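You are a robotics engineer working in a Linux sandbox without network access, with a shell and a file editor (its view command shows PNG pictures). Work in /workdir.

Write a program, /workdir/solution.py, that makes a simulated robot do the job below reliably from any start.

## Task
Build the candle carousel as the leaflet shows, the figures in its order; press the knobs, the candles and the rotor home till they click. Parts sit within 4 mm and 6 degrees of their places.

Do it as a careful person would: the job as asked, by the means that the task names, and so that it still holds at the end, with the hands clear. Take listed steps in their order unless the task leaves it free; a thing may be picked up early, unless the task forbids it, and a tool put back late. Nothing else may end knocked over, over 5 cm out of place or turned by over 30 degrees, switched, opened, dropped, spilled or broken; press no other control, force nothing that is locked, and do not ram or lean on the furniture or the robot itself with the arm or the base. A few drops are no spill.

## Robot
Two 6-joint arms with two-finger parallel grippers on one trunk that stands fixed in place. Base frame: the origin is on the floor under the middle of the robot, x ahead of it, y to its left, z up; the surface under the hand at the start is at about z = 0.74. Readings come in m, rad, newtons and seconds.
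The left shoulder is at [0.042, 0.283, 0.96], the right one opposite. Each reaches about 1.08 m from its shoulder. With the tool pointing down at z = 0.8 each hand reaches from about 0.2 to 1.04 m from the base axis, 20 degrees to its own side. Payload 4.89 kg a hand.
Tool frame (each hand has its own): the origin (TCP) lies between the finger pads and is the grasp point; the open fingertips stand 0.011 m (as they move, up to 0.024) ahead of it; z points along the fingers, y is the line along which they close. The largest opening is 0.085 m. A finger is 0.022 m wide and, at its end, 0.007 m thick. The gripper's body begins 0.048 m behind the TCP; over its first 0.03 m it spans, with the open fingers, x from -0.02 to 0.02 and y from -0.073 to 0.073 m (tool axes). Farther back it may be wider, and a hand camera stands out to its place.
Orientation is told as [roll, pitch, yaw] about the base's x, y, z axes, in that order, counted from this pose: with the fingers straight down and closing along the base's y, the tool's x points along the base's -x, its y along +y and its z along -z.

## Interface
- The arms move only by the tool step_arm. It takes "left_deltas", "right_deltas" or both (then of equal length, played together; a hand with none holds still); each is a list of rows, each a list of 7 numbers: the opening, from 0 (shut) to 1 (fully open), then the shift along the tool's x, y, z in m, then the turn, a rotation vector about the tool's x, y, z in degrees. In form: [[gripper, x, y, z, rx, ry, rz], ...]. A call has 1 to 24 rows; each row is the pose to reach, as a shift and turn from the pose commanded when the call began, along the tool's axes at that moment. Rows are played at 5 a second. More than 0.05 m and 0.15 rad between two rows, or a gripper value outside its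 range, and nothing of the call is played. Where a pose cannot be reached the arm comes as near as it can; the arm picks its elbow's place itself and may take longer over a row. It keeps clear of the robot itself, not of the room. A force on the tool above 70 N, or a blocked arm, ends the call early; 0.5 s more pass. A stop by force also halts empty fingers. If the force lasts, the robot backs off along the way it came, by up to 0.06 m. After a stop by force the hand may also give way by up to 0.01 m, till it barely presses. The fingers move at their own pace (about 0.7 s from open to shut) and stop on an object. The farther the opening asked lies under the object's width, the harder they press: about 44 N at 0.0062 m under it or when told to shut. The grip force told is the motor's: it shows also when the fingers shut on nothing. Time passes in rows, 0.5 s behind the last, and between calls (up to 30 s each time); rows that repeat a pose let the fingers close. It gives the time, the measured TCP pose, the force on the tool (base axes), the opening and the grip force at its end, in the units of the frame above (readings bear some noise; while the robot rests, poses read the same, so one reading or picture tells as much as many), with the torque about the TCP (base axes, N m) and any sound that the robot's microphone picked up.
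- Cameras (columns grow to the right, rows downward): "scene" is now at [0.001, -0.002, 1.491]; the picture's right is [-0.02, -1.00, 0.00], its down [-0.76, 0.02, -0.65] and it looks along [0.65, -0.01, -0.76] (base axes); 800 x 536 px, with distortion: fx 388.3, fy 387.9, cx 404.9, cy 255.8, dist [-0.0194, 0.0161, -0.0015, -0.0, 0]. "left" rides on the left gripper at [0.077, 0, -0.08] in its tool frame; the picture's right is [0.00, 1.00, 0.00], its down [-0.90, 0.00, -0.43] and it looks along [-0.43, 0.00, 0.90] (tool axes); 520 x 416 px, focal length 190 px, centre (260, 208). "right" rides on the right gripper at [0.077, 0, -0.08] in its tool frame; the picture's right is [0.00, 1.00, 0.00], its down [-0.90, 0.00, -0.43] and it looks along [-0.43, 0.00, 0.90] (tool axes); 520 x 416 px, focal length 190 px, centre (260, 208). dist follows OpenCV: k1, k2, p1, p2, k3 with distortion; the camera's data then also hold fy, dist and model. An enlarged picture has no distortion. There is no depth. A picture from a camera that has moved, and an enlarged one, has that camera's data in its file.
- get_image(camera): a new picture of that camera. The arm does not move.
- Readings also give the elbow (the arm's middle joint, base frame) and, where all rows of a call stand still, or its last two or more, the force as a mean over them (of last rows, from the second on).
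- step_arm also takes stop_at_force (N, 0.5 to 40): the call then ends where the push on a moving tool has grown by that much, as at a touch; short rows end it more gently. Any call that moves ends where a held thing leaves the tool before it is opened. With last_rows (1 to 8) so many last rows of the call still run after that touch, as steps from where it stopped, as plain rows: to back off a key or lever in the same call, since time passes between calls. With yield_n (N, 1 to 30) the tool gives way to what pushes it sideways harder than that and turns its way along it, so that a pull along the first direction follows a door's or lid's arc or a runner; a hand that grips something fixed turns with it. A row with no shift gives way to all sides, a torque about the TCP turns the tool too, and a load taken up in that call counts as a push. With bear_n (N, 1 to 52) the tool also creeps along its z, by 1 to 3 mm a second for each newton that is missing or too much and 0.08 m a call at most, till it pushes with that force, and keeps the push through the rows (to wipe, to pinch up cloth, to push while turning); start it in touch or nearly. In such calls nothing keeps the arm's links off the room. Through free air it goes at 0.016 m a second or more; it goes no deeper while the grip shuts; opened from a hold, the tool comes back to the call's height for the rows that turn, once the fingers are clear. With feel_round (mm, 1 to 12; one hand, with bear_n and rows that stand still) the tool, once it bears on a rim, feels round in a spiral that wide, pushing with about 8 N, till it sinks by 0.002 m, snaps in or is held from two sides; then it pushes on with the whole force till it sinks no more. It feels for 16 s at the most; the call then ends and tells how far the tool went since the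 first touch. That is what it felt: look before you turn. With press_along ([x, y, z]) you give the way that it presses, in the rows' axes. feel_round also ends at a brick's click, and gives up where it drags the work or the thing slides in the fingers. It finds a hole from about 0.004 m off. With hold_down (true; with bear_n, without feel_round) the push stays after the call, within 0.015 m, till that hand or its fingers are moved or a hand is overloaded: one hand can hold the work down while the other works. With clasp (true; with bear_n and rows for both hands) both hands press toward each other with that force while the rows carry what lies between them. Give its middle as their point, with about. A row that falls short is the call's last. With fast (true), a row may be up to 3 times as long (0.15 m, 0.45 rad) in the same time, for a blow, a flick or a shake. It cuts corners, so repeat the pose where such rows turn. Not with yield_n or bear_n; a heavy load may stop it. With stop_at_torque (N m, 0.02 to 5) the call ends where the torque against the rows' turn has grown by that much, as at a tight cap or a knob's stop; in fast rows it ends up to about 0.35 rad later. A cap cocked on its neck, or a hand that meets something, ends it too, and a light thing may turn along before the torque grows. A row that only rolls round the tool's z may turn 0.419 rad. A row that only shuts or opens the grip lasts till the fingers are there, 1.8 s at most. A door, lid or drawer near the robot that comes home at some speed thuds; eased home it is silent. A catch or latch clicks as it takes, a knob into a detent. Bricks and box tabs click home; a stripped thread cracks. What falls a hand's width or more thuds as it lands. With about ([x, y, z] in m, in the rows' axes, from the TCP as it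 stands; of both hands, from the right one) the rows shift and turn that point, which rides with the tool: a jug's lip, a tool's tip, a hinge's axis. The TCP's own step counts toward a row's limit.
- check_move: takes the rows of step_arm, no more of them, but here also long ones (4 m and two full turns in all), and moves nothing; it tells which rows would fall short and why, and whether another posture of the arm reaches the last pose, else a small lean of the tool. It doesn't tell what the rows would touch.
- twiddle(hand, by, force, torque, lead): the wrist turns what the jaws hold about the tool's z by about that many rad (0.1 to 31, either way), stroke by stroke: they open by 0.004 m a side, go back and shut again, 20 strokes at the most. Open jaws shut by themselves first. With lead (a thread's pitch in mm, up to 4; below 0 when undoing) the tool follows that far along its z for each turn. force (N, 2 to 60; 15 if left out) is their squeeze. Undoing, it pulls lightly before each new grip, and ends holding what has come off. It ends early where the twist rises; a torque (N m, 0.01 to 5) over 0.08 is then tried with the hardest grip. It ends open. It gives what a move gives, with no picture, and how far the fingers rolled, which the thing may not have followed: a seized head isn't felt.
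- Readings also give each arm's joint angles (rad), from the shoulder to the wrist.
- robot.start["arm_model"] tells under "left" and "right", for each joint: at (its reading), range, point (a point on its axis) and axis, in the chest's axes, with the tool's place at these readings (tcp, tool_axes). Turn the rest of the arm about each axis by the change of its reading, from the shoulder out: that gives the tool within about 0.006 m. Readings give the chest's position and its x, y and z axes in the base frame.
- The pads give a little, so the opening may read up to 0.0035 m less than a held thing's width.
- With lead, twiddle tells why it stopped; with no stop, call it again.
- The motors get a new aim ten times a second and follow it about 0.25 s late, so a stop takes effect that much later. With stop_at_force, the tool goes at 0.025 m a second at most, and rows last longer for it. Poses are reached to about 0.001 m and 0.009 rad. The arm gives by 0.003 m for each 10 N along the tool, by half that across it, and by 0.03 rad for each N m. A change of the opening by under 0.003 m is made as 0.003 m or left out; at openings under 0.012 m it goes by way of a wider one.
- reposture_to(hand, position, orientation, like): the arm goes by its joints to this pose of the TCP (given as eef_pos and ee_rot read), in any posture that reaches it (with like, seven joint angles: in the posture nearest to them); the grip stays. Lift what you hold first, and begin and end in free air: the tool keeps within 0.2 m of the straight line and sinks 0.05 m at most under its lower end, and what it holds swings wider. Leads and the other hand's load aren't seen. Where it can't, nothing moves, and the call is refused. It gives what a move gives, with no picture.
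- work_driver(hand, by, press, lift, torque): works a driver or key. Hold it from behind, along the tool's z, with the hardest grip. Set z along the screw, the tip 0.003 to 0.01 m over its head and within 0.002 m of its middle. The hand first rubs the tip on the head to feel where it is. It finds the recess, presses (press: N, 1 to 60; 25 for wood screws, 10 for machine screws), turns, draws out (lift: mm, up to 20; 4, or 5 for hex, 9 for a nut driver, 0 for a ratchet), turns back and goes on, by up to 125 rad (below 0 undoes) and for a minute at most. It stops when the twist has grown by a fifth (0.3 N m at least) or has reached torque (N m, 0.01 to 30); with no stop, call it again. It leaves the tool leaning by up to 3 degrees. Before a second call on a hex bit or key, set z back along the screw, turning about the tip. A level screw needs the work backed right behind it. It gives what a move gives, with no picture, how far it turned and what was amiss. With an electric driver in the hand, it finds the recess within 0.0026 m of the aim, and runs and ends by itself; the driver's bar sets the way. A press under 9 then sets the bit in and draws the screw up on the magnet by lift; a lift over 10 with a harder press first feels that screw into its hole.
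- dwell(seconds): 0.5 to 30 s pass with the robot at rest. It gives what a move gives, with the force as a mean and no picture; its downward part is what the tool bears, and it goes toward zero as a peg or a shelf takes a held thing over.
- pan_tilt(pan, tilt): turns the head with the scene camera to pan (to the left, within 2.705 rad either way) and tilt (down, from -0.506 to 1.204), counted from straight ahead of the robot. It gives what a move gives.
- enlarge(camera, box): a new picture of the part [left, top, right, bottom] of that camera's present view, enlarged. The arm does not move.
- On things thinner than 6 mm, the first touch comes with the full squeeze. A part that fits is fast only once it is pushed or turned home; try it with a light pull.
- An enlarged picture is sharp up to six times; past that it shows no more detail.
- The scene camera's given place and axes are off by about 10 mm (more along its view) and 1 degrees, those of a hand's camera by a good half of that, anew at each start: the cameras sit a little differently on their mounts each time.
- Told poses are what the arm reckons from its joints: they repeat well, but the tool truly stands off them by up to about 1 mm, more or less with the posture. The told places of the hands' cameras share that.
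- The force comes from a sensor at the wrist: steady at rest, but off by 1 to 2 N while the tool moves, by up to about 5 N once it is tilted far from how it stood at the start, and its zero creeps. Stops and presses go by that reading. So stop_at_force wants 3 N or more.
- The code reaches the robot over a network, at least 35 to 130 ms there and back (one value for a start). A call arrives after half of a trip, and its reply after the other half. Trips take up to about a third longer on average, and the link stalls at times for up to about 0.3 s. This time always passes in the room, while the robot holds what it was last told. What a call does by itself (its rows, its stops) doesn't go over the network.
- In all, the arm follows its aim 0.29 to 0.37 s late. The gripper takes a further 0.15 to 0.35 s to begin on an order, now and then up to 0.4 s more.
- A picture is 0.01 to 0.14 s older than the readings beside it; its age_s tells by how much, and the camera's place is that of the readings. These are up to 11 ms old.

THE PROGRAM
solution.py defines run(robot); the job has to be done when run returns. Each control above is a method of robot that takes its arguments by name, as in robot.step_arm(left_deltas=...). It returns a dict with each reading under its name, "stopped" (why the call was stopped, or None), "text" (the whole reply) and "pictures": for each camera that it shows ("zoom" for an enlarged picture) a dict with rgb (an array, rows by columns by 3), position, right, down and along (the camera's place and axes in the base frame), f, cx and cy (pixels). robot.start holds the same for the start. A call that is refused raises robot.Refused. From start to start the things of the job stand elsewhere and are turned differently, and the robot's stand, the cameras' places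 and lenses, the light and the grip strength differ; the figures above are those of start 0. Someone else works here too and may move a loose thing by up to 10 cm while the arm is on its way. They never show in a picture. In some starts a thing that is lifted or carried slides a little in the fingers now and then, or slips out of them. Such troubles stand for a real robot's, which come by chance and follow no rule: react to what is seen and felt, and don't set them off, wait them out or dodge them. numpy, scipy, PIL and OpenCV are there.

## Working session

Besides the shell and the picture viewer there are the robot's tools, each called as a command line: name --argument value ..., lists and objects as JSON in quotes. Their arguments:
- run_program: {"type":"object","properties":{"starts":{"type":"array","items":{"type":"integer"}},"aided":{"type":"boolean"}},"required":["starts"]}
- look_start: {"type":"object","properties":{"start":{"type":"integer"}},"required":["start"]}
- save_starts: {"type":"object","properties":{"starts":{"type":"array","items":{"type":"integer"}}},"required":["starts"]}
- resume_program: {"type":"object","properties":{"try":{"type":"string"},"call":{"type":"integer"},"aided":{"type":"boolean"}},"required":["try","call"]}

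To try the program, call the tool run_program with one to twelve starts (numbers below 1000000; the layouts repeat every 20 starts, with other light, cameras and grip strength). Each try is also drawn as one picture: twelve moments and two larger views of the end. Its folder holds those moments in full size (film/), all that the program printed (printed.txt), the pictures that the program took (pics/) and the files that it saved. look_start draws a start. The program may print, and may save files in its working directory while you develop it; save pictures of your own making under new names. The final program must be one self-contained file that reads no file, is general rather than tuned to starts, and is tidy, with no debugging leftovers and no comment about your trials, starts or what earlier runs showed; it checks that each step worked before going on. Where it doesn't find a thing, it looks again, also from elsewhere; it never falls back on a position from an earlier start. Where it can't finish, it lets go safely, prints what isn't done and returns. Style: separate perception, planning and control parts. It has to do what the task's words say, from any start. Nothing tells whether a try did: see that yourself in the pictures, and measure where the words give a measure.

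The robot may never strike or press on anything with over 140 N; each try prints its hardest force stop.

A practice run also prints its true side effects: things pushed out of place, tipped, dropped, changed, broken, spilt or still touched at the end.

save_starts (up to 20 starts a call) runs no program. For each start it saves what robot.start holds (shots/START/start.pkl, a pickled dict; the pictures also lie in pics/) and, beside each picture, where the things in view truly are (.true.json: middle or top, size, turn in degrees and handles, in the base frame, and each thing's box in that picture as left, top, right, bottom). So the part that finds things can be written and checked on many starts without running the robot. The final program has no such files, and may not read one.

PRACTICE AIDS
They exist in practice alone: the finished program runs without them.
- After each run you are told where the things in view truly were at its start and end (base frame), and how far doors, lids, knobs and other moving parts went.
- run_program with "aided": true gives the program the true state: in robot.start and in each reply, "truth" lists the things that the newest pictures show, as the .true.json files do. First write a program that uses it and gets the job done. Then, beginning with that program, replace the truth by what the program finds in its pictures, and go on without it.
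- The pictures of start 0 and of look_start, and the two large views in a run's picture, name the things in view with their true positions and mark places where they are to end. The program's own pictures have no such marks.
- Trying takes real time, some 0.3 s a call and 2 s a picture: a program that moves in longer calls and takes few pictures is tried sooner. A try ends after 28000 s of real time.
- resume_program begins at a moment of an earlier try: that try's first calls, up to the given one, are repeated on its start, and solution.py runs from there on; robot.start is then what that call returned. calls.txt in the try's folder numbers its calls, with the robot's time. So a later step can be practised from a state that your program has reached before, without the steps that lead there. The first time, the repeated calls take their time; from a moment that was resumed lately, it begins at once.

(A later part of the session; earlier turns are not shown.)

View /workdir/runs/047_start93/film.png

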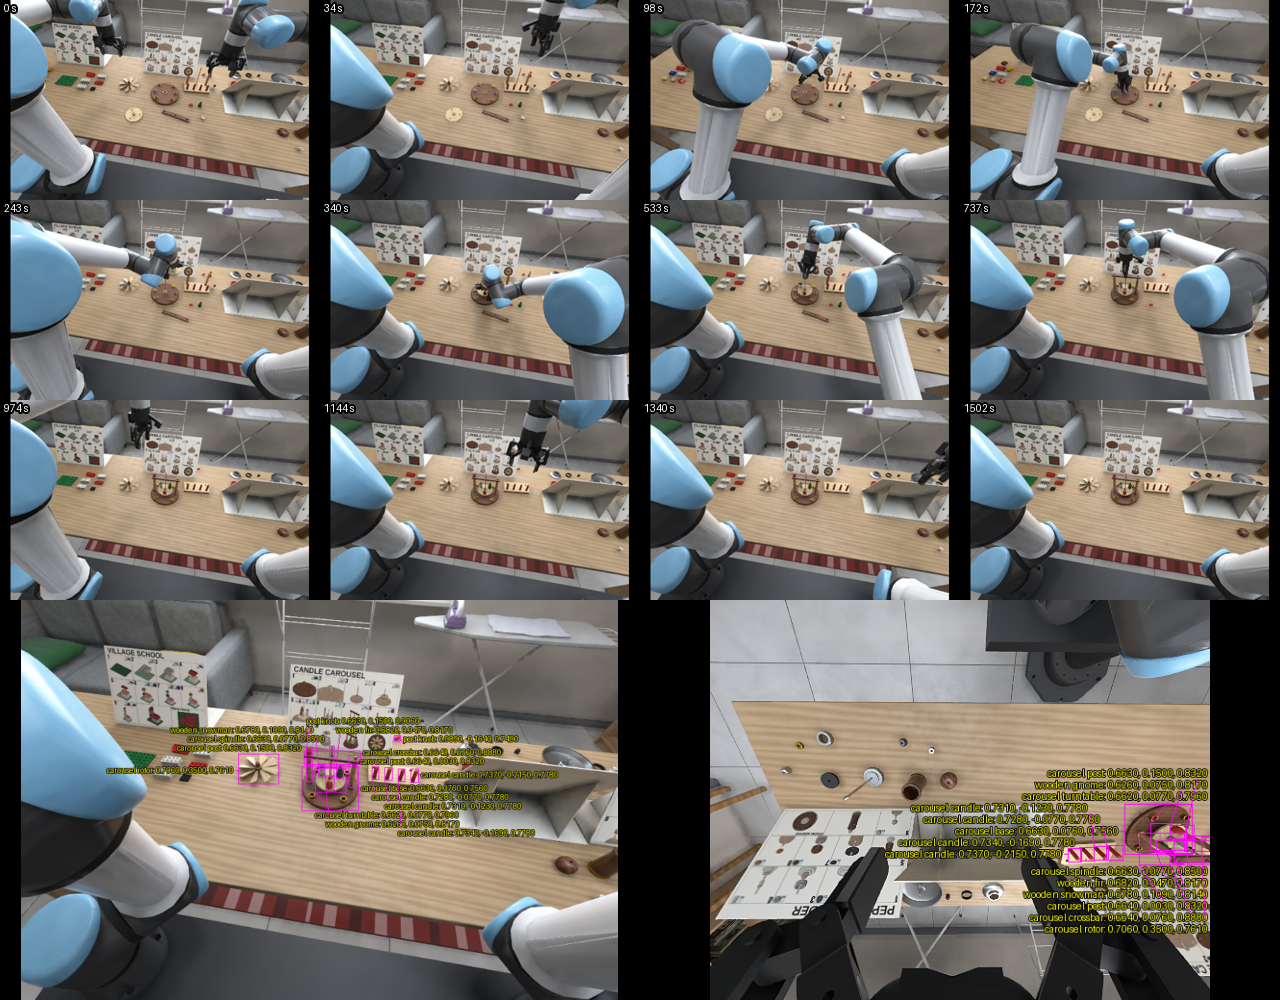

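```bash
cd /workdir && wc -l src/*.py && cat mk
```

```text
   149 src/arm.py
   127 src/fallen.py
    99 src/geometry.py
   105 src/job.py
    66 src/kinematics.py
    31 src/leaflet.py
   170 src/parts.py
   614 src/planner.py
   463 src/scene.py
   274 src/search.py
   174 src/shapes.py
   492 src/skills.py
   311 src/vision.py
  3075 total
#!/bin/bash
# ./mk [python overrides]: dev build
cd /workdir; echo "$1" > tmp/over.py; python build.py tmp/dev.py tmp/over.py && python -c "import ast;ast.parse(open('solution.py').read())"
```

```bash
cd /workdir && cat src/arm.py
```

```text
from planner import *
# ======================================================================================
# Control, part 1: one arm.
# ======================================================================================

FULL_OPENING = 0.085
ROWS_PER_CALL = 24
SIDE_GIVE = 0.2 * MM
MOST_JOLTS = 3


class Trouble(Exception):
    """Something did not go as planned, so that the step has to be tried anew; `part` is a loose part to look for."""

    def __init__(self, message, part=None):
        super().__init__(message)
        self.part = part


class Slip(Trouble):
    """A part has left the fingers."""


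class Arm:
    """Plays paths, keeps track of the commanded pose (`aim`) and of what it holds, and takes pictures.

    target: the pose at which it is about to take or put in a part; failed_at: the targets at which that failed;
    misses: the failures since it took its load; jolts: the calls in a row that an overload has ended.
    """

    def __init__(self, robot, name):
        self.robot, self.name = robot, name
        self.clicked, self.bias, self.pictures, self.jolts = False, np.zeros(3), 0, 0
        self.read(robot.start)
        self.aim, self.opening = self.pose, FULL_OPENING
        self.kinematics = Kinematics(robot.start["arm_model"][name], np.array(robot.start["chest position"]))
        self.camera = Camera(robot.start["pictures"][name], self.pose)
        self.load = self.load_width = self.taken_from = None
        self.parked, self.target, self.failed_at, self.misses = False, None, [], 0

    @property
    def effort(self):
        return 0.3 * self.parked

    @property
    def carried(self):
        """The load where it is now."""
        return Thing(self.load.kind, self.pose @ self.load.pose)

    def read(self, reply):
        axes = Rotation.from_euler("xyz", reply[f"{self.name}_ee_rot"]).as_matrix() @ tool_axes(0)
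        self.pose = make_pose(reply[f"{self.name}_eef_pos"] + self.bias, axes)
        self.force = np.array(reply[f"{self.name}_wrist_force"])
        self.width = reply[f"{self.name}_width"]
        for sound in re.findall(r"snap|click|pop", str(reply.get("heard"))):
            self.clicked = sound != "pop"

    def deltas(self, poses):
        steps = [inverse(self.aim) @ pose for pose in poses]
        rows = [[self.opening / FULL_OPENING, *step[:3, 3], *turn_vector(step[:3, :3]) / DEG] for step in steps]
        return {f"{self.name}_deltas": np.array(rows).tolist()}

    def play(self, poses, **options):
        """Plays one row for each pose, as far as they are within reach; tells whether all of them ran."""
        if self.jolts >= MOST_JOLTS:
            raise Trouble(f"the {self.name} arm is stuck")
        rows = self.within_reach(poses)
        for first in range(0, len(rows), ROWS_PER_CALL):
            chunk = rows[first:first + ROWS_PER_CALL]
            try:
                reply = self.robot.step_arm(**self.deltas(chunk), **options)
            except self.robot.Refused as refusal:
                raise Trouble(f"a move was refused ({refusal})") from refusal
            self.read(reply)
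            felt = reply["stopped"] and "as much as was asked" in reply["stopped"]
            self.aim = self.got_to(chunk[-1]) if felt else self.pose if reply["stopped"] else chunk[-1]
            if self.load and (self.width < 0.45 * self.load_width or "left the tool" in str(reply["stopped"])):
                part, self.load = self.carried, None
                raise Slip(f"the {part.kind.name} slipped out of the fingers", part)
            self.jolts = self.jolts + 1 if reply["stopped"] and not felt else 0
            if reply["stopped"]:
                return False
        return len(rows) == len(poses)

    def within_reach(self, poses):
        reaches = self.kinematics.reaches
        return list(itertools.takewhile(reaches, poses)) if reaches(self.aim) else poses

    def got_to(self, end):
        """The pose on the way from the aim to `end` that the tool has come to."""
        run = (end - self.aim)[:3, 3]
        return between(self.aim, end, (self.pose - self.aim)[:3, 3] @ run / max(run @ run, 1e-12))

    def move(self, *corners, stride=0.04):
        """Moves through free air and comes to rest."""
        poses = rows_along([self.aim, *corners], stride) + [corners[-1]]
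        if len(self.within_reach(poses)) < len(poses):
            raise Trouble("a move is out of reach")
        arrived = self.play(poses)
        miss = np.linalg.norm((self.pose - self.aim)[:3, 3])
        self.aim = between(self.aim, self.pose, 0.25 if miss < 2 * MM else 1.0)
        if not arrived or miss > 5 * MM:
            raise Trouble("the arm did not arrive")

    def feel(self, goal, stride, force):
        """Moves straight toward a pose till something pushes back; tells whether it got there."""
        before, way = self.force, unit((goal - self.aim)[:3, 3])
        arrived = self.play(rows_along([self.aim, goal], stride, stride / 0.1), stop_at_force=force)
        return arrived and (before - self.force) @ way < force / 2

    def steady(self, goal, point):
        """Nudges the tool so that a point that rides with it comes nearer to where the goal has it."""
        for _ in range(2):
            miss = transform(goal, point) - transform(self.pose, point)
            if np.hypot(*miss[:2]) > 0.45 * MM:
                self.play([shifted(self.aim, 0.8 * miss * (1, 1, 0.5))])

    def sink(self, way, limit):
        """Goes this far in small steps, giving way to side forces; tells whether it did so against less than `limit`."""
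        before, end, along = self.force, self.pose[:3, 3] + way, unit(way)
        for _ in range(12):
            push = self.force - before
            if -push @ along > limit:
                break
            if (end - self.pose[:3, 3]) @ along < 0.7 * MM:
                return True
            side = push - (push @ along) * along
            self.play([shifted(self.aim, along * min(1.5 * MM, way @ along) + side * SIDE_GIVE * (np.linalg.norm(side) > 1))])
        return False

    def ease_off(self, push):
        """Lessens a downward push till the arm gives by this much at most."""
        self.play([at_height(self.aim, max(self.aim[2, 3], self.pose[2, 3] - push))])

    def set_fingers(self, opening):
        self.opening = opening
        self.play([self.aim])

    def view(self, box, through_load=False):
        """An enlarged picture. The told places of tool and camera differ by a fixed bias, which is averaged out here."""
        picture = self.robot.enlarge(camera=self.name, box=box)["pictures"]["zoom"]
        view = View(picture, self.camera, self.width, None if through_load else self.load)
        self.pictures += 1
        change = (view.tool - self.pose)[:3, 3] / self.pictures
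        self.bias, self.pose, self.aim = self.bias + change, shifted(self.pose, change), shifted(self.aim, change)
        return view

    def look_at(self, points, room, through_load=False):
        return self.view(self.camera.box_around(self.pose, points, room), through_load)
```

```bash
cd /workdir && cat src/vision.py && cat src/geometry.py
```

```text
from leaflet import *
# ======================================================================================
# Perception, part 1: views, and fitting a known shape to the edges in them.
# ======================================================================================

SHAPE_DOUBT = 0.3 * MM
MOUNT_DOUBT = (0.006, 0.006, 0.01, 0.012, 0.012, 0.012)


class Camera:
    """A hand camera: its told mount, the correction found for it, and how it sees the table's colour."""

    def __init__(self, picture, tool):
        self.mount = make_pose(CAMERA_PLACE, (inverse(tool) @ told_pose(picture))[:3, :3])
        self.optics = picture["f"], picture["cx"], picture["cy"]
        self.size = picture["rgb"].shape[1::-1]
        self.correction = np.eye(4)
        self.table_tone = np.zeros(3)

    def box_around(self, tool, points, room):
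        """The part of the picture that shows these points with some room (m) around them."""
        focal, cx, cy = self.optics
        local = transform(inverse(tool @ self.mount @ self.correction), points)
        depth = np.maximum(local[:, 2:], 0.02)
        pixels, pad = local[:, :2] / depth * focal + (cx, cy), focal * room / depth
        low, high = (pixels - pad).min(axis=0), (pixels + pad).max(axis=0)
        size = np.array(self.size, float)
        half = size / 2 * np.clip(((high - low) / size).max(), 1 / 6, 1)
        centre = np.clip((low + high) / 2, half, size - half)
        return [int(round(value)) for value in (*(centre - half), *(centre + half))]


def told_pose(picture):
    left, _, right = np.linalg.svd(np.c_[picture["right"], picture["down"], picture["along"]])
    return make_pose(picture["position"], left @ right)


def tone_of(rgb):
    """Log brightness, log red / green and log green / blue."""
    logs = np.log(rgb.astype(np.float32) + 6)
    red, green, blue = logs[..., 0], logs[..., 1], logs[..., 2]
    return np.stack([logs.mean(axis=-1), red - green, green - blue], axis=-1)


def ramp(value, zero, one):
    return np.clip((value - zero) / (one - zero), 0, 1)


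def lookup(image, pixels):
    """Bilinear samples of an image at an array of (column, row)."""
    flat = pixels.reshape(-1, 2).astype(np.float32)
    padded = np.zeros((-(-max(len(flat), 1) // 1024) * 1024, 2), np.float32)
    padded[:len(flat)] = flat
    samples = cv2.remap(image, padded.reshape(-1, 1024, 2), None, cv2.INTER_LINEAR, borderMode=cv2.BORDER_REPLICATE)
    return samples.reshape(len(padded), -1)[:len(flat)].reshape(pixels.shape[:-1] + image.shape[2:])


# Colours, told by their tone relative to the table top, which cancels the light and the camera's cast.
COLOURS = {
    "red": lambda light, red, yellow: ramp(red, 0.4, 0.65),
    "green": lambda light, red, yellow: ramp(red, -0.3, -0.5),
    "white": lambda light, red, yellow: ramp(yellow, -0.06, -0.16) * ramp(red, 0.02, -0.05)
    * ramp(red, -0.45, -0.3) * ramp(light, -0.9, -0.6),
    "black": lambda light, red, yellow: ramp(light, -0.2, -0.55) * ramp(red + yellow, -0.12, -0.3)
    * ramp(red, -0.45, -0.3),
    "walnut": lambda light, red, yellow: ramp(light, -0.12, -0.32) * ramp(red - 0.5 * yellow, 0.04, 0.12)
    * ramp(red, 0.85, 0.6),
    "brass": lambda light, red, yellow: ramp(yellow, 0.2, 0.5) * ramp(red, -0.4, -0.25),
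    "beech": lambda light, red, yellow: ramp(yellow, 0.04, 0.1) * ramp(yellow, 0.55, 0.4) * ramp(red, 0.02, 0.06)
    * ramp(red, 0.45, 0.3),
    "pale": lambda light, red, yellow: ramp(light, -0.1, 0.35) * ramp(yellow, -0.32, -0.22),
    "paper": lambda light, red, yellow: ndimage.binary_fill_holes((red + yellow < -0.18) & (light > -1.2)),
    "table": lambda light, red, yellow: ramp(np.abs(red), 0.13, 0.08) * ramp(np.abs(yellow), 0.17, 0.11)
    * ramp(light, -0.9, -0.6),
}


class View:
    """One picture with the camera's place; the hand that carries the camera, and its load, hide part of it."""

    def __init__(self, picture, camera, opening, load=None):
        self.rgb, self.camera, self.told = picture["rgb"], camera, told_pose(picture)
        self.focal = picture["f"]
        self.centre = np.array([picture["cx"], picture["cy"]]) - 0.5
        self.size = np.array(self.rgb.shape[1::-1])
        self.tool = self.told @ inverse(camera.mount)
        self.screens = [([block for block, _ in hand_blocks(opening) if block not in CAMERA_BLOCKS], self.tool)]
        if load:
            self.screens.append((load.kind.solids, self.tool @ load.pose))
        self.cache = {}
        self.mask([])

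    @property
    def pose(self):
        return self.told @ self.camera.correction

    def project(self, points):
        local = transform(inverse(self.pose), points)
        return local[..., :2] / np.maximum(local[..., 2:], 1e-3) * self.focal + self.centre

    def shows(self, pixels, border=2):
        return np.all((pixels > border) & (pixels < self.size - 1 - border), axis=-1)

    def mask(self, things, bare=()):
        """Takes the pixels that the hand and these things cover out of the search, but for where bare things lie on top."""
        self.masked = np.zeros(self.rgb.shape[:2], np.uint8)
        layers = [(thing.kind.solids, thing.pose, int(thing not in bare))
                  for thing in sorted([*things, *bare], key=lambda thing: thing.middle[2])]
        for solids, frame, covered in layers + [(*screen, 1) for screen in self.screens]:
            for solid in solids:
                points = transform(frame, solid.shell)
                points = points[transform(inverse(self.pose), points)[:, 2] > 0.01]
                if len(points) > 2:
                    hull = cv2.convexHull(np.round(self.project(points)).astype(np.int32))
                    cv2.fillConvexPoly(self.masked, hull, covered)
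                    cv2.polylines(self.masked, [hull], True, covered, 1 + 2 * covered)

    def pixel_size(self, point):
        return max(transform(inverse(self.pose), point)[2], 0.02) / self.focal

    def smooth(self, blur):
        blur = round(2 * blur) / 2
        if blur not in self.cache:
            self.cache[blur] = cv2.GaussianBlur(np.log(self.rgb.astype(np.float32) + 25), (0, 0), blur)
        return self.cache[blur]

    def colour(self, name):
        if name not in self.cache:
            tone = tone_of(cv2.GaussianBlur(self.rgb, (0, 0), 0.8)) - self.camera.table_tone
            self.cache[name] = COLOURS[name](*np.moveaxis(tone, -1, 0)).astype(np.float32)
        return self.cache[name]

    def outline(self, kind, pose, others=()):
        """The visible edges of a thing, as points and tangents in its own frame."""
        place = self.pose[:3, 3]
        eye = transform(inverse(pose), place)
        spacing = max(4 * self.pixel_size(transform(pose, kind.middle)), 0.6 * MM)
        points, tangents = map(np.vstack, zip(*(solid.edges(eye, spacing) for solid in kind.solids)))
        keep = self.shows(self.project(transform(pose, points)))
        points, tangents = points[keep], tangents[keep]
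        screens = [(kind.solids, pose), *self.screens, *((other.kind.solids, other.pose) for other in others)]
        for (solids, frame), margin in zip(screens, [0.15 * MM] + [-0.4 * MM] * len(screens)):
            into = inverse(frame)
            keep = ~hidden_by(solids, transform(into @ pose, points), transform(into, place), margin)
            points, tangents = points[keep], tangents[keep]
        return points, tangents

    def normals(self, points, tangents):
        run = unit(self.project(points + 0.1 * MM * tangents) - self.project(points))
        return np.stack([run[..., 1], -run[..., 0]], axis=-1)

    def match(self, points, tangents, reach):
        """Finds an edge within `reach` pixels of each point.

        Gives how each point's image moves across its edge as the point moves, the gaps, and the contrasts.
        """
        pixels, normals = self.project(points), self.normals(points, tangents)
        offsets = np.arange(-np.ceil(2 * reach) - 3, np.ceil(2 * reach) + 4) / 2
        across = pixels[:, None] + offsets[:, None] * normals[:, None]
        along = normals[:, None, ::-1] * (1.5, -1.5)
        profile = sum(lookup(self.smooth(1.0), across + k * along) for k in (-1, 0, 1)) / 3
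        slope, offsets = np.linalg.norm(profile[:, 2:] - profile[:, :-2], axis=-1), offsets[1:-1]
        peaks = (slope[:, 1:-1] >= slope[:, :-2]) & (slope[:, 1:-1] >= slope[:, 2:])
        merit = np.sqrt(slope[:, 1:-1]) * peaks * np.exp(-(offsets[1:-1] / reach) ** 2)
        rows, best = np.arange(len(points)), merit.argmax(axis=1) + 1
        before, peak, after = (slope[rows, best + k] for k in (-1, 0, 1))
        gaps = offsets[best] + 0.25 * np.clip((before - after) / np.minimum(before - 2 * peak + after, -1e-9), -2, 2)
        return self.motion(points, normals), gaps, ramp(peak * (merit.max(axis=1) > 0), 0.012, 0.045)

    def motion(self, points, directions):
        """How fast each point's image moves in its direction as the point moves along x, y and z."""
        slant = np.sum(directions * (self.project(points) - self.centre), axis=1, keepdims=True) / self.focal
        depth = transform(inverse(self.pose), points)[:, 2:]
        return np.c_[directions, -slant] @ self.pose[:3, :3].T * self.focal / depth


@dataclass(eq=False)
class Thing:
    """A thing at a pose; quality is the share of its visible outline that was found on edges."""
    kind: Kind
    pose: np.ndarray
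    quality: float = 1.0

    @property
    def middle(self):
        return transform(self.pose, self.kind.middle)

    @property
    def cloud(self):
        return transform(self.pose, self.kind.cloud)


def shifts(*vectors):
    """Ways in which a pose may be off, as rows of (shift, turn), each one standard deviation long."""
    return np.c_[np.array(vectors, float), np.zeros((len(vectors), 3))]


def turns(pose, pivot, *vectors):
    return np.c_[np.cross(vectors, pose[:3, 3] - pivot), np.array(vectors, float)]


def best_aligned(kind, poses, views, step, others=(), pull=0.0):
    """Of nearby poses, `step` metres apart, the one whose outline lies on the most edges, with its score.

    pull: the share of its score that a pose loses for each metre that it is from the middle one.
    """
    poses = np.array(poses)
    nominal, scores = poses[len(poses) // 2], np.zeros(len(poses))
    for view in views:
        points, tangents = view.outline(kind, nominal, others)
        if len(points) < 8:
            continue
        pick = np.linspace(0, len(points) - 1, min(len(points), 220)).astype(int)
        points, tangents = points[pick], tangents[pick]
        blur = np.clip(0.45 * step / view.pixel_size(transform(nominal, kind.middle)), 1.0, 5.0)
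        image = view.smooth(blur)
        for chunk in np.array_split(np.arange(len(poses)), len(poses) // 1500 + 1):
            axes = poses[chunk, :3, :3].transpose(0, 2, 1)
            world = points @ axes + poses[chunk, None, :3, 3]
            pixels, normals = view.project(world), blur * view.normals(world, tangents @ axes)
            across, along = (np.linalg.norm(lookup(image, pixels + d) - lookup(image, pixels - d), axis=-1)
                             for d in (normals, normals[..., ::-1] * (1, -1)))
            contrast = np.maximum(across - along, 0)
            scores[chunk] += np.sum(contrast / (contrast + 0.12) * view.shows(pixels), axis=1)
    scores = (scores + 1) * (1 - pull * np.linalg.norm((poses - nominal)[:, :3] @ np.r_[kind.middle, 1], axis=1))
    return scores.max(), poses[scores.argmax()]


def edge_equations(view, pose, outline, reach):
    """Weighted least-squares rows for a shift and turn of the pose, and how many points sit on edges."""
    points, tangents = transform(pose, outline[0]), outline[1] @ pose[:3, :3].T
    doubt = SHAPE_DOUBT / view.pixel_size(points.mean(axis=0))
    reach = max(reach, 1.5 * doubt)
    motion, gaps, contrast = view.match(points, tangents, reach)
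    weights = contrast / (1 + (gaps / (0.35 * reach)) ** 2) * min(1.0, 60 / len(points)) / (0.6 ** 2 + doubt ** 2)
    rows = np.c_[motion, np.cross(points - pose[:3, 3], motion)]
    return rows, gaps, weights, np.sum(contrast * ramp(np.abs(gaps) / max(1.0, 0.7 * doubt), 1.8, 1.0))


def fit(thing, views, freedom, start=None, slack=1.5 * MM, others=()):
    """Refines a thing's pose on the edges, within `freedom` of its present pose."""
    pose = thing.pose if start is None else start
    state = np.linalg.lstsq(freedom.T, offset(thing.pose, pose), rcond=None)[0]
    for round_, share in enumerate((1, 1, 0.7, 0.5, 0.35, 0.25, 0.2, 0.2)):
        if round_ in (0, 3):
            outlines = [(view, view.outline(thing.kind, pose, others)) for view in views]
            outlines = [(view, outline) for view, outline in outlines if len(outline[0]) >= 8]
        system, pull, found = np.eye(len(state)), -state, 0.0
        for view, outline in outlines:
            reach = np.clip(share * slack / view.pixel_size(transform(pose, thing.kind.middle)), 2.0, 14.0)
            rows, gaps, weights, hits = edge_equations(view, pose, outline, reach)
            rows = rows @ freedom.T
            system, pull, found = system + rows.T * weights @ rows, pull + rows.T @ (weights * gaps), found + hits
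        step = np.linalg.solve(system, pull)
        state, pose = state + step, nudged(pose, step @ freedom)
    return Thing(thing.kind, pose, found / max(sum(len(outline[0]) for _, outline in outlines), 1))


def pose_grid(pose, *sweeps):
    """Poses around one pose; each sweep is (row of shift and turn for one step, steps to either side)."""
    ranges = [np.arange(-count, count + 1) for _, count in sweeps]
    steps = np.array(list(itertools.product(*ranges))) @ np.array([row for row, _ in sweeps])
    poses = np.tile(np.eye(4), (len(steps), 1, 1))
    poses[:, :3, :3] = Rotation.from_rotvec(steps[:, 3:]).as_matrix() @ pose[:3, :3]
    poses[:, :3, 3] = pose[:3, 3] + steps[:, :3]
    return poses


def point_equations(view, pose, points, targets):
    """Least-squares rows, gaps and weights that bring points of a thing onto given pixels."""
    points, directions = np.tile(transform(pose, points), (2, 1)), np.repeat(np.eye(2), len(points), axis=0)
    motion = view.motion(points, directions)
    gaps = np.sum((np.tile(targets, (2, 1)) - view.project(points)) * directions, axis=1)
    return np.c_[motion, np.cross(points - pose[:3, 3], motion)], gaps, np.ones(len(gaps))


def calibration_step(prior, pose, equations, base_doubt):
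    """One step toward the camera mounts and the base pose that meet each (view, rows, gaps, weights)."""
    cameras = list(dict.fromkeys(view.camera for view, *_ in equations))
    doubts = np.r_[base_doubt, np.tile(MOUNT_DOUBT, len(cameras))]
    system = np.eye(len(doubts))
    pull = -np.concatenate([offset(prior, pose), *(offset(np.eye(4), each.correction) for each in cameras)]) / doubts
    for view, rows, gaps, weights in equations:
        axes, lever = view.pose[:3, :3], pose[:3, 3] - view.pose[:3, 3]
        own = -np.c_[rows[:, :3] @ axes, (rows[:, 3:] + np.cross(lever, rows[:, :3])) @ axes]
        rows = np.hstack([rows, *(own * (each is view.camera) for each in cameras)]) * doubts
        system, pull = system + rows.T * weights @ rows, pull + rows.T @ (weights * gaps)
    steps = (np.linalg.solve(system, pull) * doubts).reshape(-1, 6)
    for camera, step in zip(cameras, steps[1:]):
        camera.correction = camera.correction @ nudged(np.eye(4), step)
    return nudged(pose, steps[0])


def calibrate(views, base, slack, base_doubt, sightings=()):
    """Finds the cameras' true mounts, with the base's pose, from views of the base from several sides.

    sightings: (view, the base where that view shows it), to start from if a mount is far off.
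    """
    pose, points = base.pose, circle(70, 25) * MM
    targets = [(view, view.project(transform(seen.pose, points))) for view, seen in sightings]
    for _ in range(3 if targets else 0):
        equations = [(view, *point_equations(view, pose, points, pixels)) for view, pixels in targets]
        pose = calibration_step(base.pose, pose, equations, base_doubt)
    for round_, share in enumerate((1, 1, 0.7, 0.5, 0.3, 0.2, 0.1, 0.1, 0.1, 0.1)):
        if round_ in (0, 4):
            outlines = [(view, view.outline(BASE, pose)) for view in views]
            outlines = [(view, outline) for view, outline in outlines if len(outline[0]) >= 40]
        reaches = [np.clip(share * slack / view.pixel_size(pose[:3, 3]), 2.0, 10.0) for view, _ in outlines]
        found = [(view, *edge_equations(view, pose, outline, reach)) for (view, outline), reach in zip(outlines, reaches)]
        pose = calibration_step(base.pose, pose, [each[:4] for each in found], base_doubt)
    return Thing(BASE, pose, sum(each[4] for each in found) / max(sum(len(outline[0]) for _, outline in outlines), 1))
import functools
import itertools
import re
from collections import Counter
from dataclasses import dataclass, replace

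import cv2
import numpy as np
from scipy import ndimage
from scipy.spatial import cKDTree
from scipy.spatial.transform import Rotation

# ======================================================================================
# Geometry. Poses are 4 x 4 matrices; lengths are in metres and angles in radians.
# ======================================================================================

MM = 1e-3
DEG = np.pi / 180
UP = np.array([0.0, 0.0, 1.0])
END_OVER_END = np.diag([1.0, -1.0, -1.0])


def make_pose(position=(0, 0, 0), axes=None):
    pose = np.eye(4)
    pose[:3, 3] = position
    if axes is not None:
        pose[:3, :3] = axes
    return pose


def turn(vector):
    return cv2.Rodrigues(np.asarray(vector, float))[0]


def turn_vector(axes):
    return Rotation.from_matrix(axes).as_rotvec()


def about_z(angle):
    return turn([0, 0, angle])


def inverse(pose):
    return make_pose(-pose[:3, :3].T @ pose[:3, 3], pose[:3, :3].T)


def transform(pose, points):
    return np.asarray(points) @ pose[:3, :3].T + pose[:3, 3]


def shifted(pose, shift):
    return make_pose(pose[:3, 3] + shift, pose[:3, :3])


def nudged(pose, step):
    """The pose shifted by step[:3] and turned about its own origin by step[3:]."""
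    return make_pose(pose[:3, 3] + step[:3], turn(step[3:]) @ pose[:3, :3])


def offset(start, end):
    """The step that nudges one pose into another."""
    return np.r_[end[:3, 3] - start[:3, 3], turn_vector(end[:3, :3] @ start[:3, :3].T)]


def between(start, end, share):
    return nudged(start, share * offset(start, end))


def unit(vector):
    return vector / np.maximum(np.linalg.norm(vector, axis=-1, keepdims=True), 1e-12)


def heading(vector):
    return np.arctan2(vector[1], vector[0])


def wrap(angle, period=2 * np.pi):
    return (angle + period / 2) % period - period / 2


def lean_of(pose):
    return np.arccos(np.clip(pose[2, 2], -1, 1))


def lies(pose):
    return lean_of(pose) > 45 * DEG


def stands_on_head(pose):
    return lean_of(pose) > 135 * DEG


def upright(position, yaw=0.0):
    return make_pose(position, about_z(yaw))


def tool_axes(yaw, tilt=0.0):
    """Fingers down, tipped by `tilt` toward the heading `yaw`; the camera trails behind."""
    return about_z(yaw) @ turn([0, -tilt, 0]) @ np.diag([-1.0, 1.0, -1.0])
```

```bash
cd /workdir && cat src/parts.py src/leaflet.py; cat tmp/g2.py
```

```text
from shapes import *
# ======================================================================================
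# The kit: shapes and colours of its parts (mm, origin under the middle of the foot).
# ======================================================================================


@dataclass(eq=False)
class Kind:
    """A sort of thing.

    marks: (colour, points in mm); margins: (colour, points that lack it); symmetry: how often it repeats
    in a turn, 0 if it is round; wheel: round as a whole, so that only details show how it is turned;
    telltale: where the two ends look alike, the height of the spot that marks the top and the radius around it.
    """
    name: str
    solids: list
    marks: list
    margins: tuple = ()
    symmetry: int = 0
    wheel: bool = False
    telltale: tuple = ()

    def __post_init__(self):
        self.cloud = np.vstack([solid.surface(max(4 * MM, solid.reach / 25)) for solid in self.solids])
        self.radius = np.hypot(*self.cloud[:, :2].T).max()
        self.height = self.cloud[:, 2].max()
        self.middle = UP * self.height / 2
        self.length = max(self.height, 2 * self.radius)
        self.hull = Block(self.cloud.min(axis=0) / MM, self.cloud.max(axis=0) / MM)
        self.colour = self.marks[0][0] if self.marks else "white"
        if self.marks:
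            self.core, around = self.marks[0][1].mean(axis=0) * MM, self.margins[1] * MM
            self.outward = unit(around - self.cloud[cKDTree(self.cloud).query(around)[1]])


def circle(radius, height, count=8, phase=0.0):
    angle = phase + np.arange(count) * 2 * np.pi / count
    return np.c_[radius * np.cos(angle), radius * np.sin(angle), np.full(count, float(height))]


def column(radius, *heights):
    return np.vstack([circle(radius, height, 6) for height in heights])


def patch(xs, ys, height):
    return np.array([(x, y, height) for x in xs for y in ys], float)


def tube(outer, inner, low, high, at=(0, 0)):
    return Lathe([(outer, low), (outer, high)], [(outer, high), (inner, high)], (inner, low, high), at)


def blade(angle):
    pitch = about_z(angle) @ turn([BLADE_PITCH, 0, 0])
    corners = np.array([(13, -4.2, 0), (70, -16, 0), (76, 0, 0), (70, 16, 0), (13, 4.2, 0)]) * MM
    return Vane(corners @ pitch.T + UP * 12 * MM, 1.5 * MM)


BLADE_PITCH = 28 * DEG
SOCKET_PLACES = np.array([(74, 0), (-74, 0)])
CUP_PLACES = np.array([(52.7, 62.8), (-52.7, 62.8), (-52.7, -62.8), (52.7, -62.8)])
PEG_PLACES = circle(36, 0, 3, 30 * DEG)[:, :2]
RACK_FLOOR = 5
RACK_PLACES = {"spindle": [(0, 0)], "post": [(-69, 0), (69, 0)],
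               "candle": [(-69, 51.5), (-23, 51.5), (23, 51.5), (69, 51.5)]}

BASE = Kind(
    "base",
    [Lathe([(99.8, 0), (99.8, 14.7), (96, 18.4)], [(96, 18.4)]), tube(14.45, 10.95, 18.4, 24.5),
     *(tube(11.3, 6.3, 18.4, 31.8, place) for place in SOCKET_PLACES),
     *(tube(10.8, 7.65, 18.4, 31.1, place) for place in CUP_PLACES)],
    [("walnut", np.vstack([circle(35, 18), circle(58, 18, 12), circle(94, 18, 16)]))],
    ("walnut", circle(116, 10, 16)), symmetry=2, wheel=True)
BEARING = Kind(
    "bearing",
    [Lathe([(9, 0), (10, 1), (10, 17), (9, 18)], [(4.85, 18)], (4.0, 5, 18))],
    [("white", column(6.5, 6, 15))], ("white", np.vstack([circle(17, 9), circle(4, 34, 4)])), telltale=(18, 7))
SPINDLE = Kind(
    "spindle",
    [Lathe([(1.2, 0), (3, 2), (3, 174), (2, 175)], [(2, 175)]), Lathe([(8, 15), (8, 21)], [(8, 21)])],
    [("brass", circle(5.5, 18)), ("white", column(1, 45, 70, 95, 120, 145, 168)[::3])], ("brass", circle(15, 18)))
TURNTABLE = Kind(
    "turntable",
    [Lathe([(51.9, 0), (51.9, 5.2), (51.3, 6)], [(51.3, 6)]), tube(8.8, 3.8, 6, 24),
     *(Lathe([(2.9, 6), (2.9, 15), (2, 16)], [(2, 16)], at=place) for place in PEG_PLACES)],
    [("pale", np.vstack([circle(25, 6), circle(46, 6, 16)]))], ("pale", circle(61, 3, 16)), symmetry=3, wheel=True)
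PEG = Kind("peg", [Lathe([(2.9, 0), (2.9, 9), (2, 10)], [(2.9, 0), (2, 10)])], [])
GNOME = Kind(
    "gnome",
    [Lathe([(10.8, 0), (11.9, 1), (11.8, 12.5), (8, 28), (6.3, 30), (7.4, 32), (7.5, 36.5), (5.8, 40), (0.9, 52)],
           [(6.3, 30), (5.8, 40)])],
    [("red", np.vstack([column(8, 5, 14), column(1.5, 44)]))], ("red", circle(19, 10)))
SNOWMAN = Kind(
    "snowman",
    [Lathe([(10.2, 0), (12, 3), (12, 15), (7.4, 22.7), (9, 27.3), (8.8, 32), (7, 37), (8.9, 37), (8.9, 38.6),
            (6, 38.6), (6, 47)], [(6, 47)])],
    [("white", column(9, 5, 12)), ("black", column(3, 43))], ("white", circle(19, 10)))
FIR = Kind(
    "fir",
    [Lathe([(11, 0), (11.9, 1), (11.9, 11.2), (8.4, 21.2), (10.4, 21.9), (5.6, 34.4), (7.4, 34.9), (0.9, 52)])],
    [("green", np.vstack([column(8, 5, 14), column(3, 28), column(1.5, 42)]))], ("green", circle(19, 10)))
POST = Kind(
    "post",
    [Lathe([(5, 0), (6, 1), (6, 14), (7.8, 14), (8.9, 19.5), (6.9, 26), (8.3, 47), (8.1, 75), (7.8, 98), (6.6, 115),
            (8.4, 123), (7.4, 126), (3.95, 126), (3.95, 147), (3, 148)], [(3, 148)])],
    [("beech", np.vstack([column(3, 5, 35, 60, 85, 118), column(1, 143)]))],
    ("beech", np.vstack([circle(15, 35), circle(15, 110), circle(3, -8, 4), circle(3, 156, 4)])))
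CROSSBAR = Kind(
    "crossbar",
    [Block((-88, -12, 0), (88, 12, 10)),
     *(Lathe([(radius, 9.9), (radius, 10)], [(radius, 10)], at=(x, 0))
       for x, radius in ((-74, 4.8), (0, 4.4), (74, 4.8)))],
    [("walnut", patch((-83, -55, -20, 20, 55, 83), (-7, 7), 8))],
    ("walnut", np.vstack([patch((-70, -25, 25, 70), (-22, 22), 5), patch((-97, 97), (-5, 5), 5),
                          *(patch((-60, -25, 25, 60), (0,), height) for height in (-14, 24))])), symmetry=2)
KNOB = Kind(
    "knob",
    [Lathe([(8, 0), (9, 1), (9, 15), (6.5, 20), (2, 25)], [(4.5, 0)], (4, 0, 13))],
    [("red", np.vstack([column(6, 4, 13), column(1.5, 21)]))],
    ("red", np.vstack([circle(15, 8), circle(12, 23), circle(4, -7, 4), circle(3, 32, 4)])))
CANDLE = Kind(
    "candle",
    [Lathe([(6, 0), (7, 1), (7, 63), (4, 66)], [(4, 66)])],
    [("red", column(3.5, 5, 22, 40, 59))],
    ("red", np.vstack([circle(14, 22), circle(14, 52), circle(3, -7, 4), circle(3, 74, 4)])), telltale=(70, 3))
ROTOR = Kind(
    "rotor",
    [Lathe([(13, 0), (14, 1), (14, 20), (7.9, 22), (7.9, 38), (4, 42)], [(14, 20), (4, 42), (3.6, 0)], (3.4, 0, 15)),
     *(blade(k * np.pi / 4) for k in range(8))],
    [("walnut", np.vstack([column(9, 18), column(4, 34)]))], ("walnut", circle(30, 14, 16)), symmetry=8, wheel=True)
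RACK = Kind(
    "rack",
    [Block((-90, -20, 0), (90, 72, 20))],
    [("pale", patch((-82, -45, 0, 45, 82), (-13, 25, 66), 20)),
     ("red", np.array([(x, y, z) for x, y in RACK_PLACES["candle"] for z in (35, 60)]))],
    ("pale", np.vstack([patch((-60, 0, 60), (-32, 84), 10), patch((-102, 102), (0, 50), 10)])), symmetry=1)

# The room that the spindle may lean into as long as no crossbar holds it, and that which the figures go round in.
SWAY = Kind("sway", [Lathe([(5, 30), (19, 175)])], [])
ROUND = Kind("round", [Lathe([(48, 6), (48, 21), (45, 44), (42, 53), (37, 58)])], [])

# A leaflet stand: a plate, and a sheet that leans back along x from the plate's front edge.
STAND_PLATE = Block((-95, -210, 0), (95, 210, 3))
STAND_SHEET = Block((-2, -210, 0), (2, 210, 299), make_pose((-95 * MM, 0, 4 * MM), turn([0, 30 * DEG, 0])))
STAND = Kind("leaflet stand", [STAND_PLATE, STAND_SHEET], [], symmetry=1)

CAMERA_PLACE = np.array([0.077, 0, -0.08])
CAMERA_BLOCKS = [Block((63, -17, -118), (102, 17, -80)), Block((30, -7, -128), (70, 7, -100))]


def finger_reach(opening):
    """How far the fingertips stand ahead of the TCP: they swing on 57 mm links."""
    sine = (opening / 2 - 5.3 * MM) / (57.15 * MM)
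    return 24 * MM - 57.15 * MM * (0.9957 - np.sqrt(1 - sine ** 2))


@functools.lru_cache(64)
def hand_blocks(opening):
    """The gripper as (block, wanted extra room) in the tool frame."""
    half, tip = opening / 2 / MM, finger_reach(opening) / MM
    knuckle = 66 + 7 * opening / 0.085
    blocks = [(Block((-20, -41, -96), (20, 41, -47)), 3 * MM),
              (Block((-55, -17, -120), (-30, 17, -79)), 4 * MM),
              *((block, 5 * MM) for block in CAMERA_BLOCKS)]
    for side in (-1, 1):
        blocks += [(Block((-11, side * half, tip - 38), (11, side * (half + 7.5), tip)), 0.0),
                   (Block((-11, side * (half + 6), tip - 42), (11, side * (half + 13.5), tip - 6)), 0.0),
                   (Block((-18, side * (half + 1), -60), (18, side * (half + 37), tip - 41)), 2 * MM),
                   (Block((-15, side * 30, -96), (15, side * knuckle, tip - 66)), 3 * MM)]
    return blocks
from parts import *
# ======================================================================================
# The leaflet's steps, in their order.
# ======================================================================================


@dataclass(eq=False)
class Step:
    """One part going onto its host (an earlier step; None for the base).

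    place: where its foot ends in the host's frame, and depth: how far it slides to get there (mm).
    """
    kind: Kind
    host: "Step"
    place: tuple
    depth: float
    clicks: bool = False


BEARING_STEP = Step(BEARING, None, (0, 0, 18.4), 6.1)
SPINDLE_STEP = Step(SPINDLE, BEARING_STEP, (0, 0, 5), 13)
TURNTABLE_STEP = Step(TURNTABLE, SPINDLE_STEP, (0, 0, 22), 153)
FIGURE_STEPS = [Step(kind, TURNTABLE_STEP, (*PEG_PLACES[peg], 6), 10) for kind, peg in ((GNOME, 1), (SNOWMAN, 0), (FIR, 2))]
POST_STEPS = [Step(POST, None, (*place, 18.4), 13.4) for place in SOCKET_PLACES]
CROSSBAR_STEP = Step(CROSSBAR, None, (0, 0, 144.4), 22)
KNOB_STEPS = [Step(KNOB, post, (0, 0, 136), 12, clicks=True) for post in POST_STEPS]
CANDLE_STEPS = [Step(CANDLE, None, (*place, 18.4), 12.7, clicks=True) for place in CUP_PLACES]
ROTOR_STEP = Step(ROTOR, SPINDLE_STEP, (0, 0, 163), 12, clicks=True)

LEAFLET = [BEARING_STEP, SPINDLE_STEP, TURNTABLE_STEP, *FIGURE_STEPS, *POST_STEPS, CROSSBAR_STEP,
           *KNOB_STEPS, *CANDLE_STEPS, ROTOR_STEP]
exec(open('/workdir/tmp/dr.py').read())
import glob
for run in sys.argv[1:]:
    L=getlog(run); last={}; out={'left':[],'right':[]}
    for n,name,kw,r in L['log']:
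        if name=='step_arm': last=r
        if name=='enlarge' and last:
            s=kw['camera']; p=r['pictures']['zoom']
            axes=Rotation.from_euler("xyz", last[f"{s}_ee_rot"]).as_matrix() @ tool_axes(0)
            out[s].append((axes,np.array(p['position'])-last[f"{s}_eef_pos"]))
    for s in out:
        A=np.vstack([np.c_[a,np.eye(3)] for a,_ in out[s]]); b=np.concatenate([d for _,d in out[s]])
        x=np.linalg.lstsq(A,b,rcond=None)[0]; print(run,s,len(out[s]),'mount',(x[:3]*1000).round(2).tolist(),'bias',(x[3:]*1000).round(2).tolist(),'rms %.2f'%(1000*np.std(A@x-b)))
    del L
```

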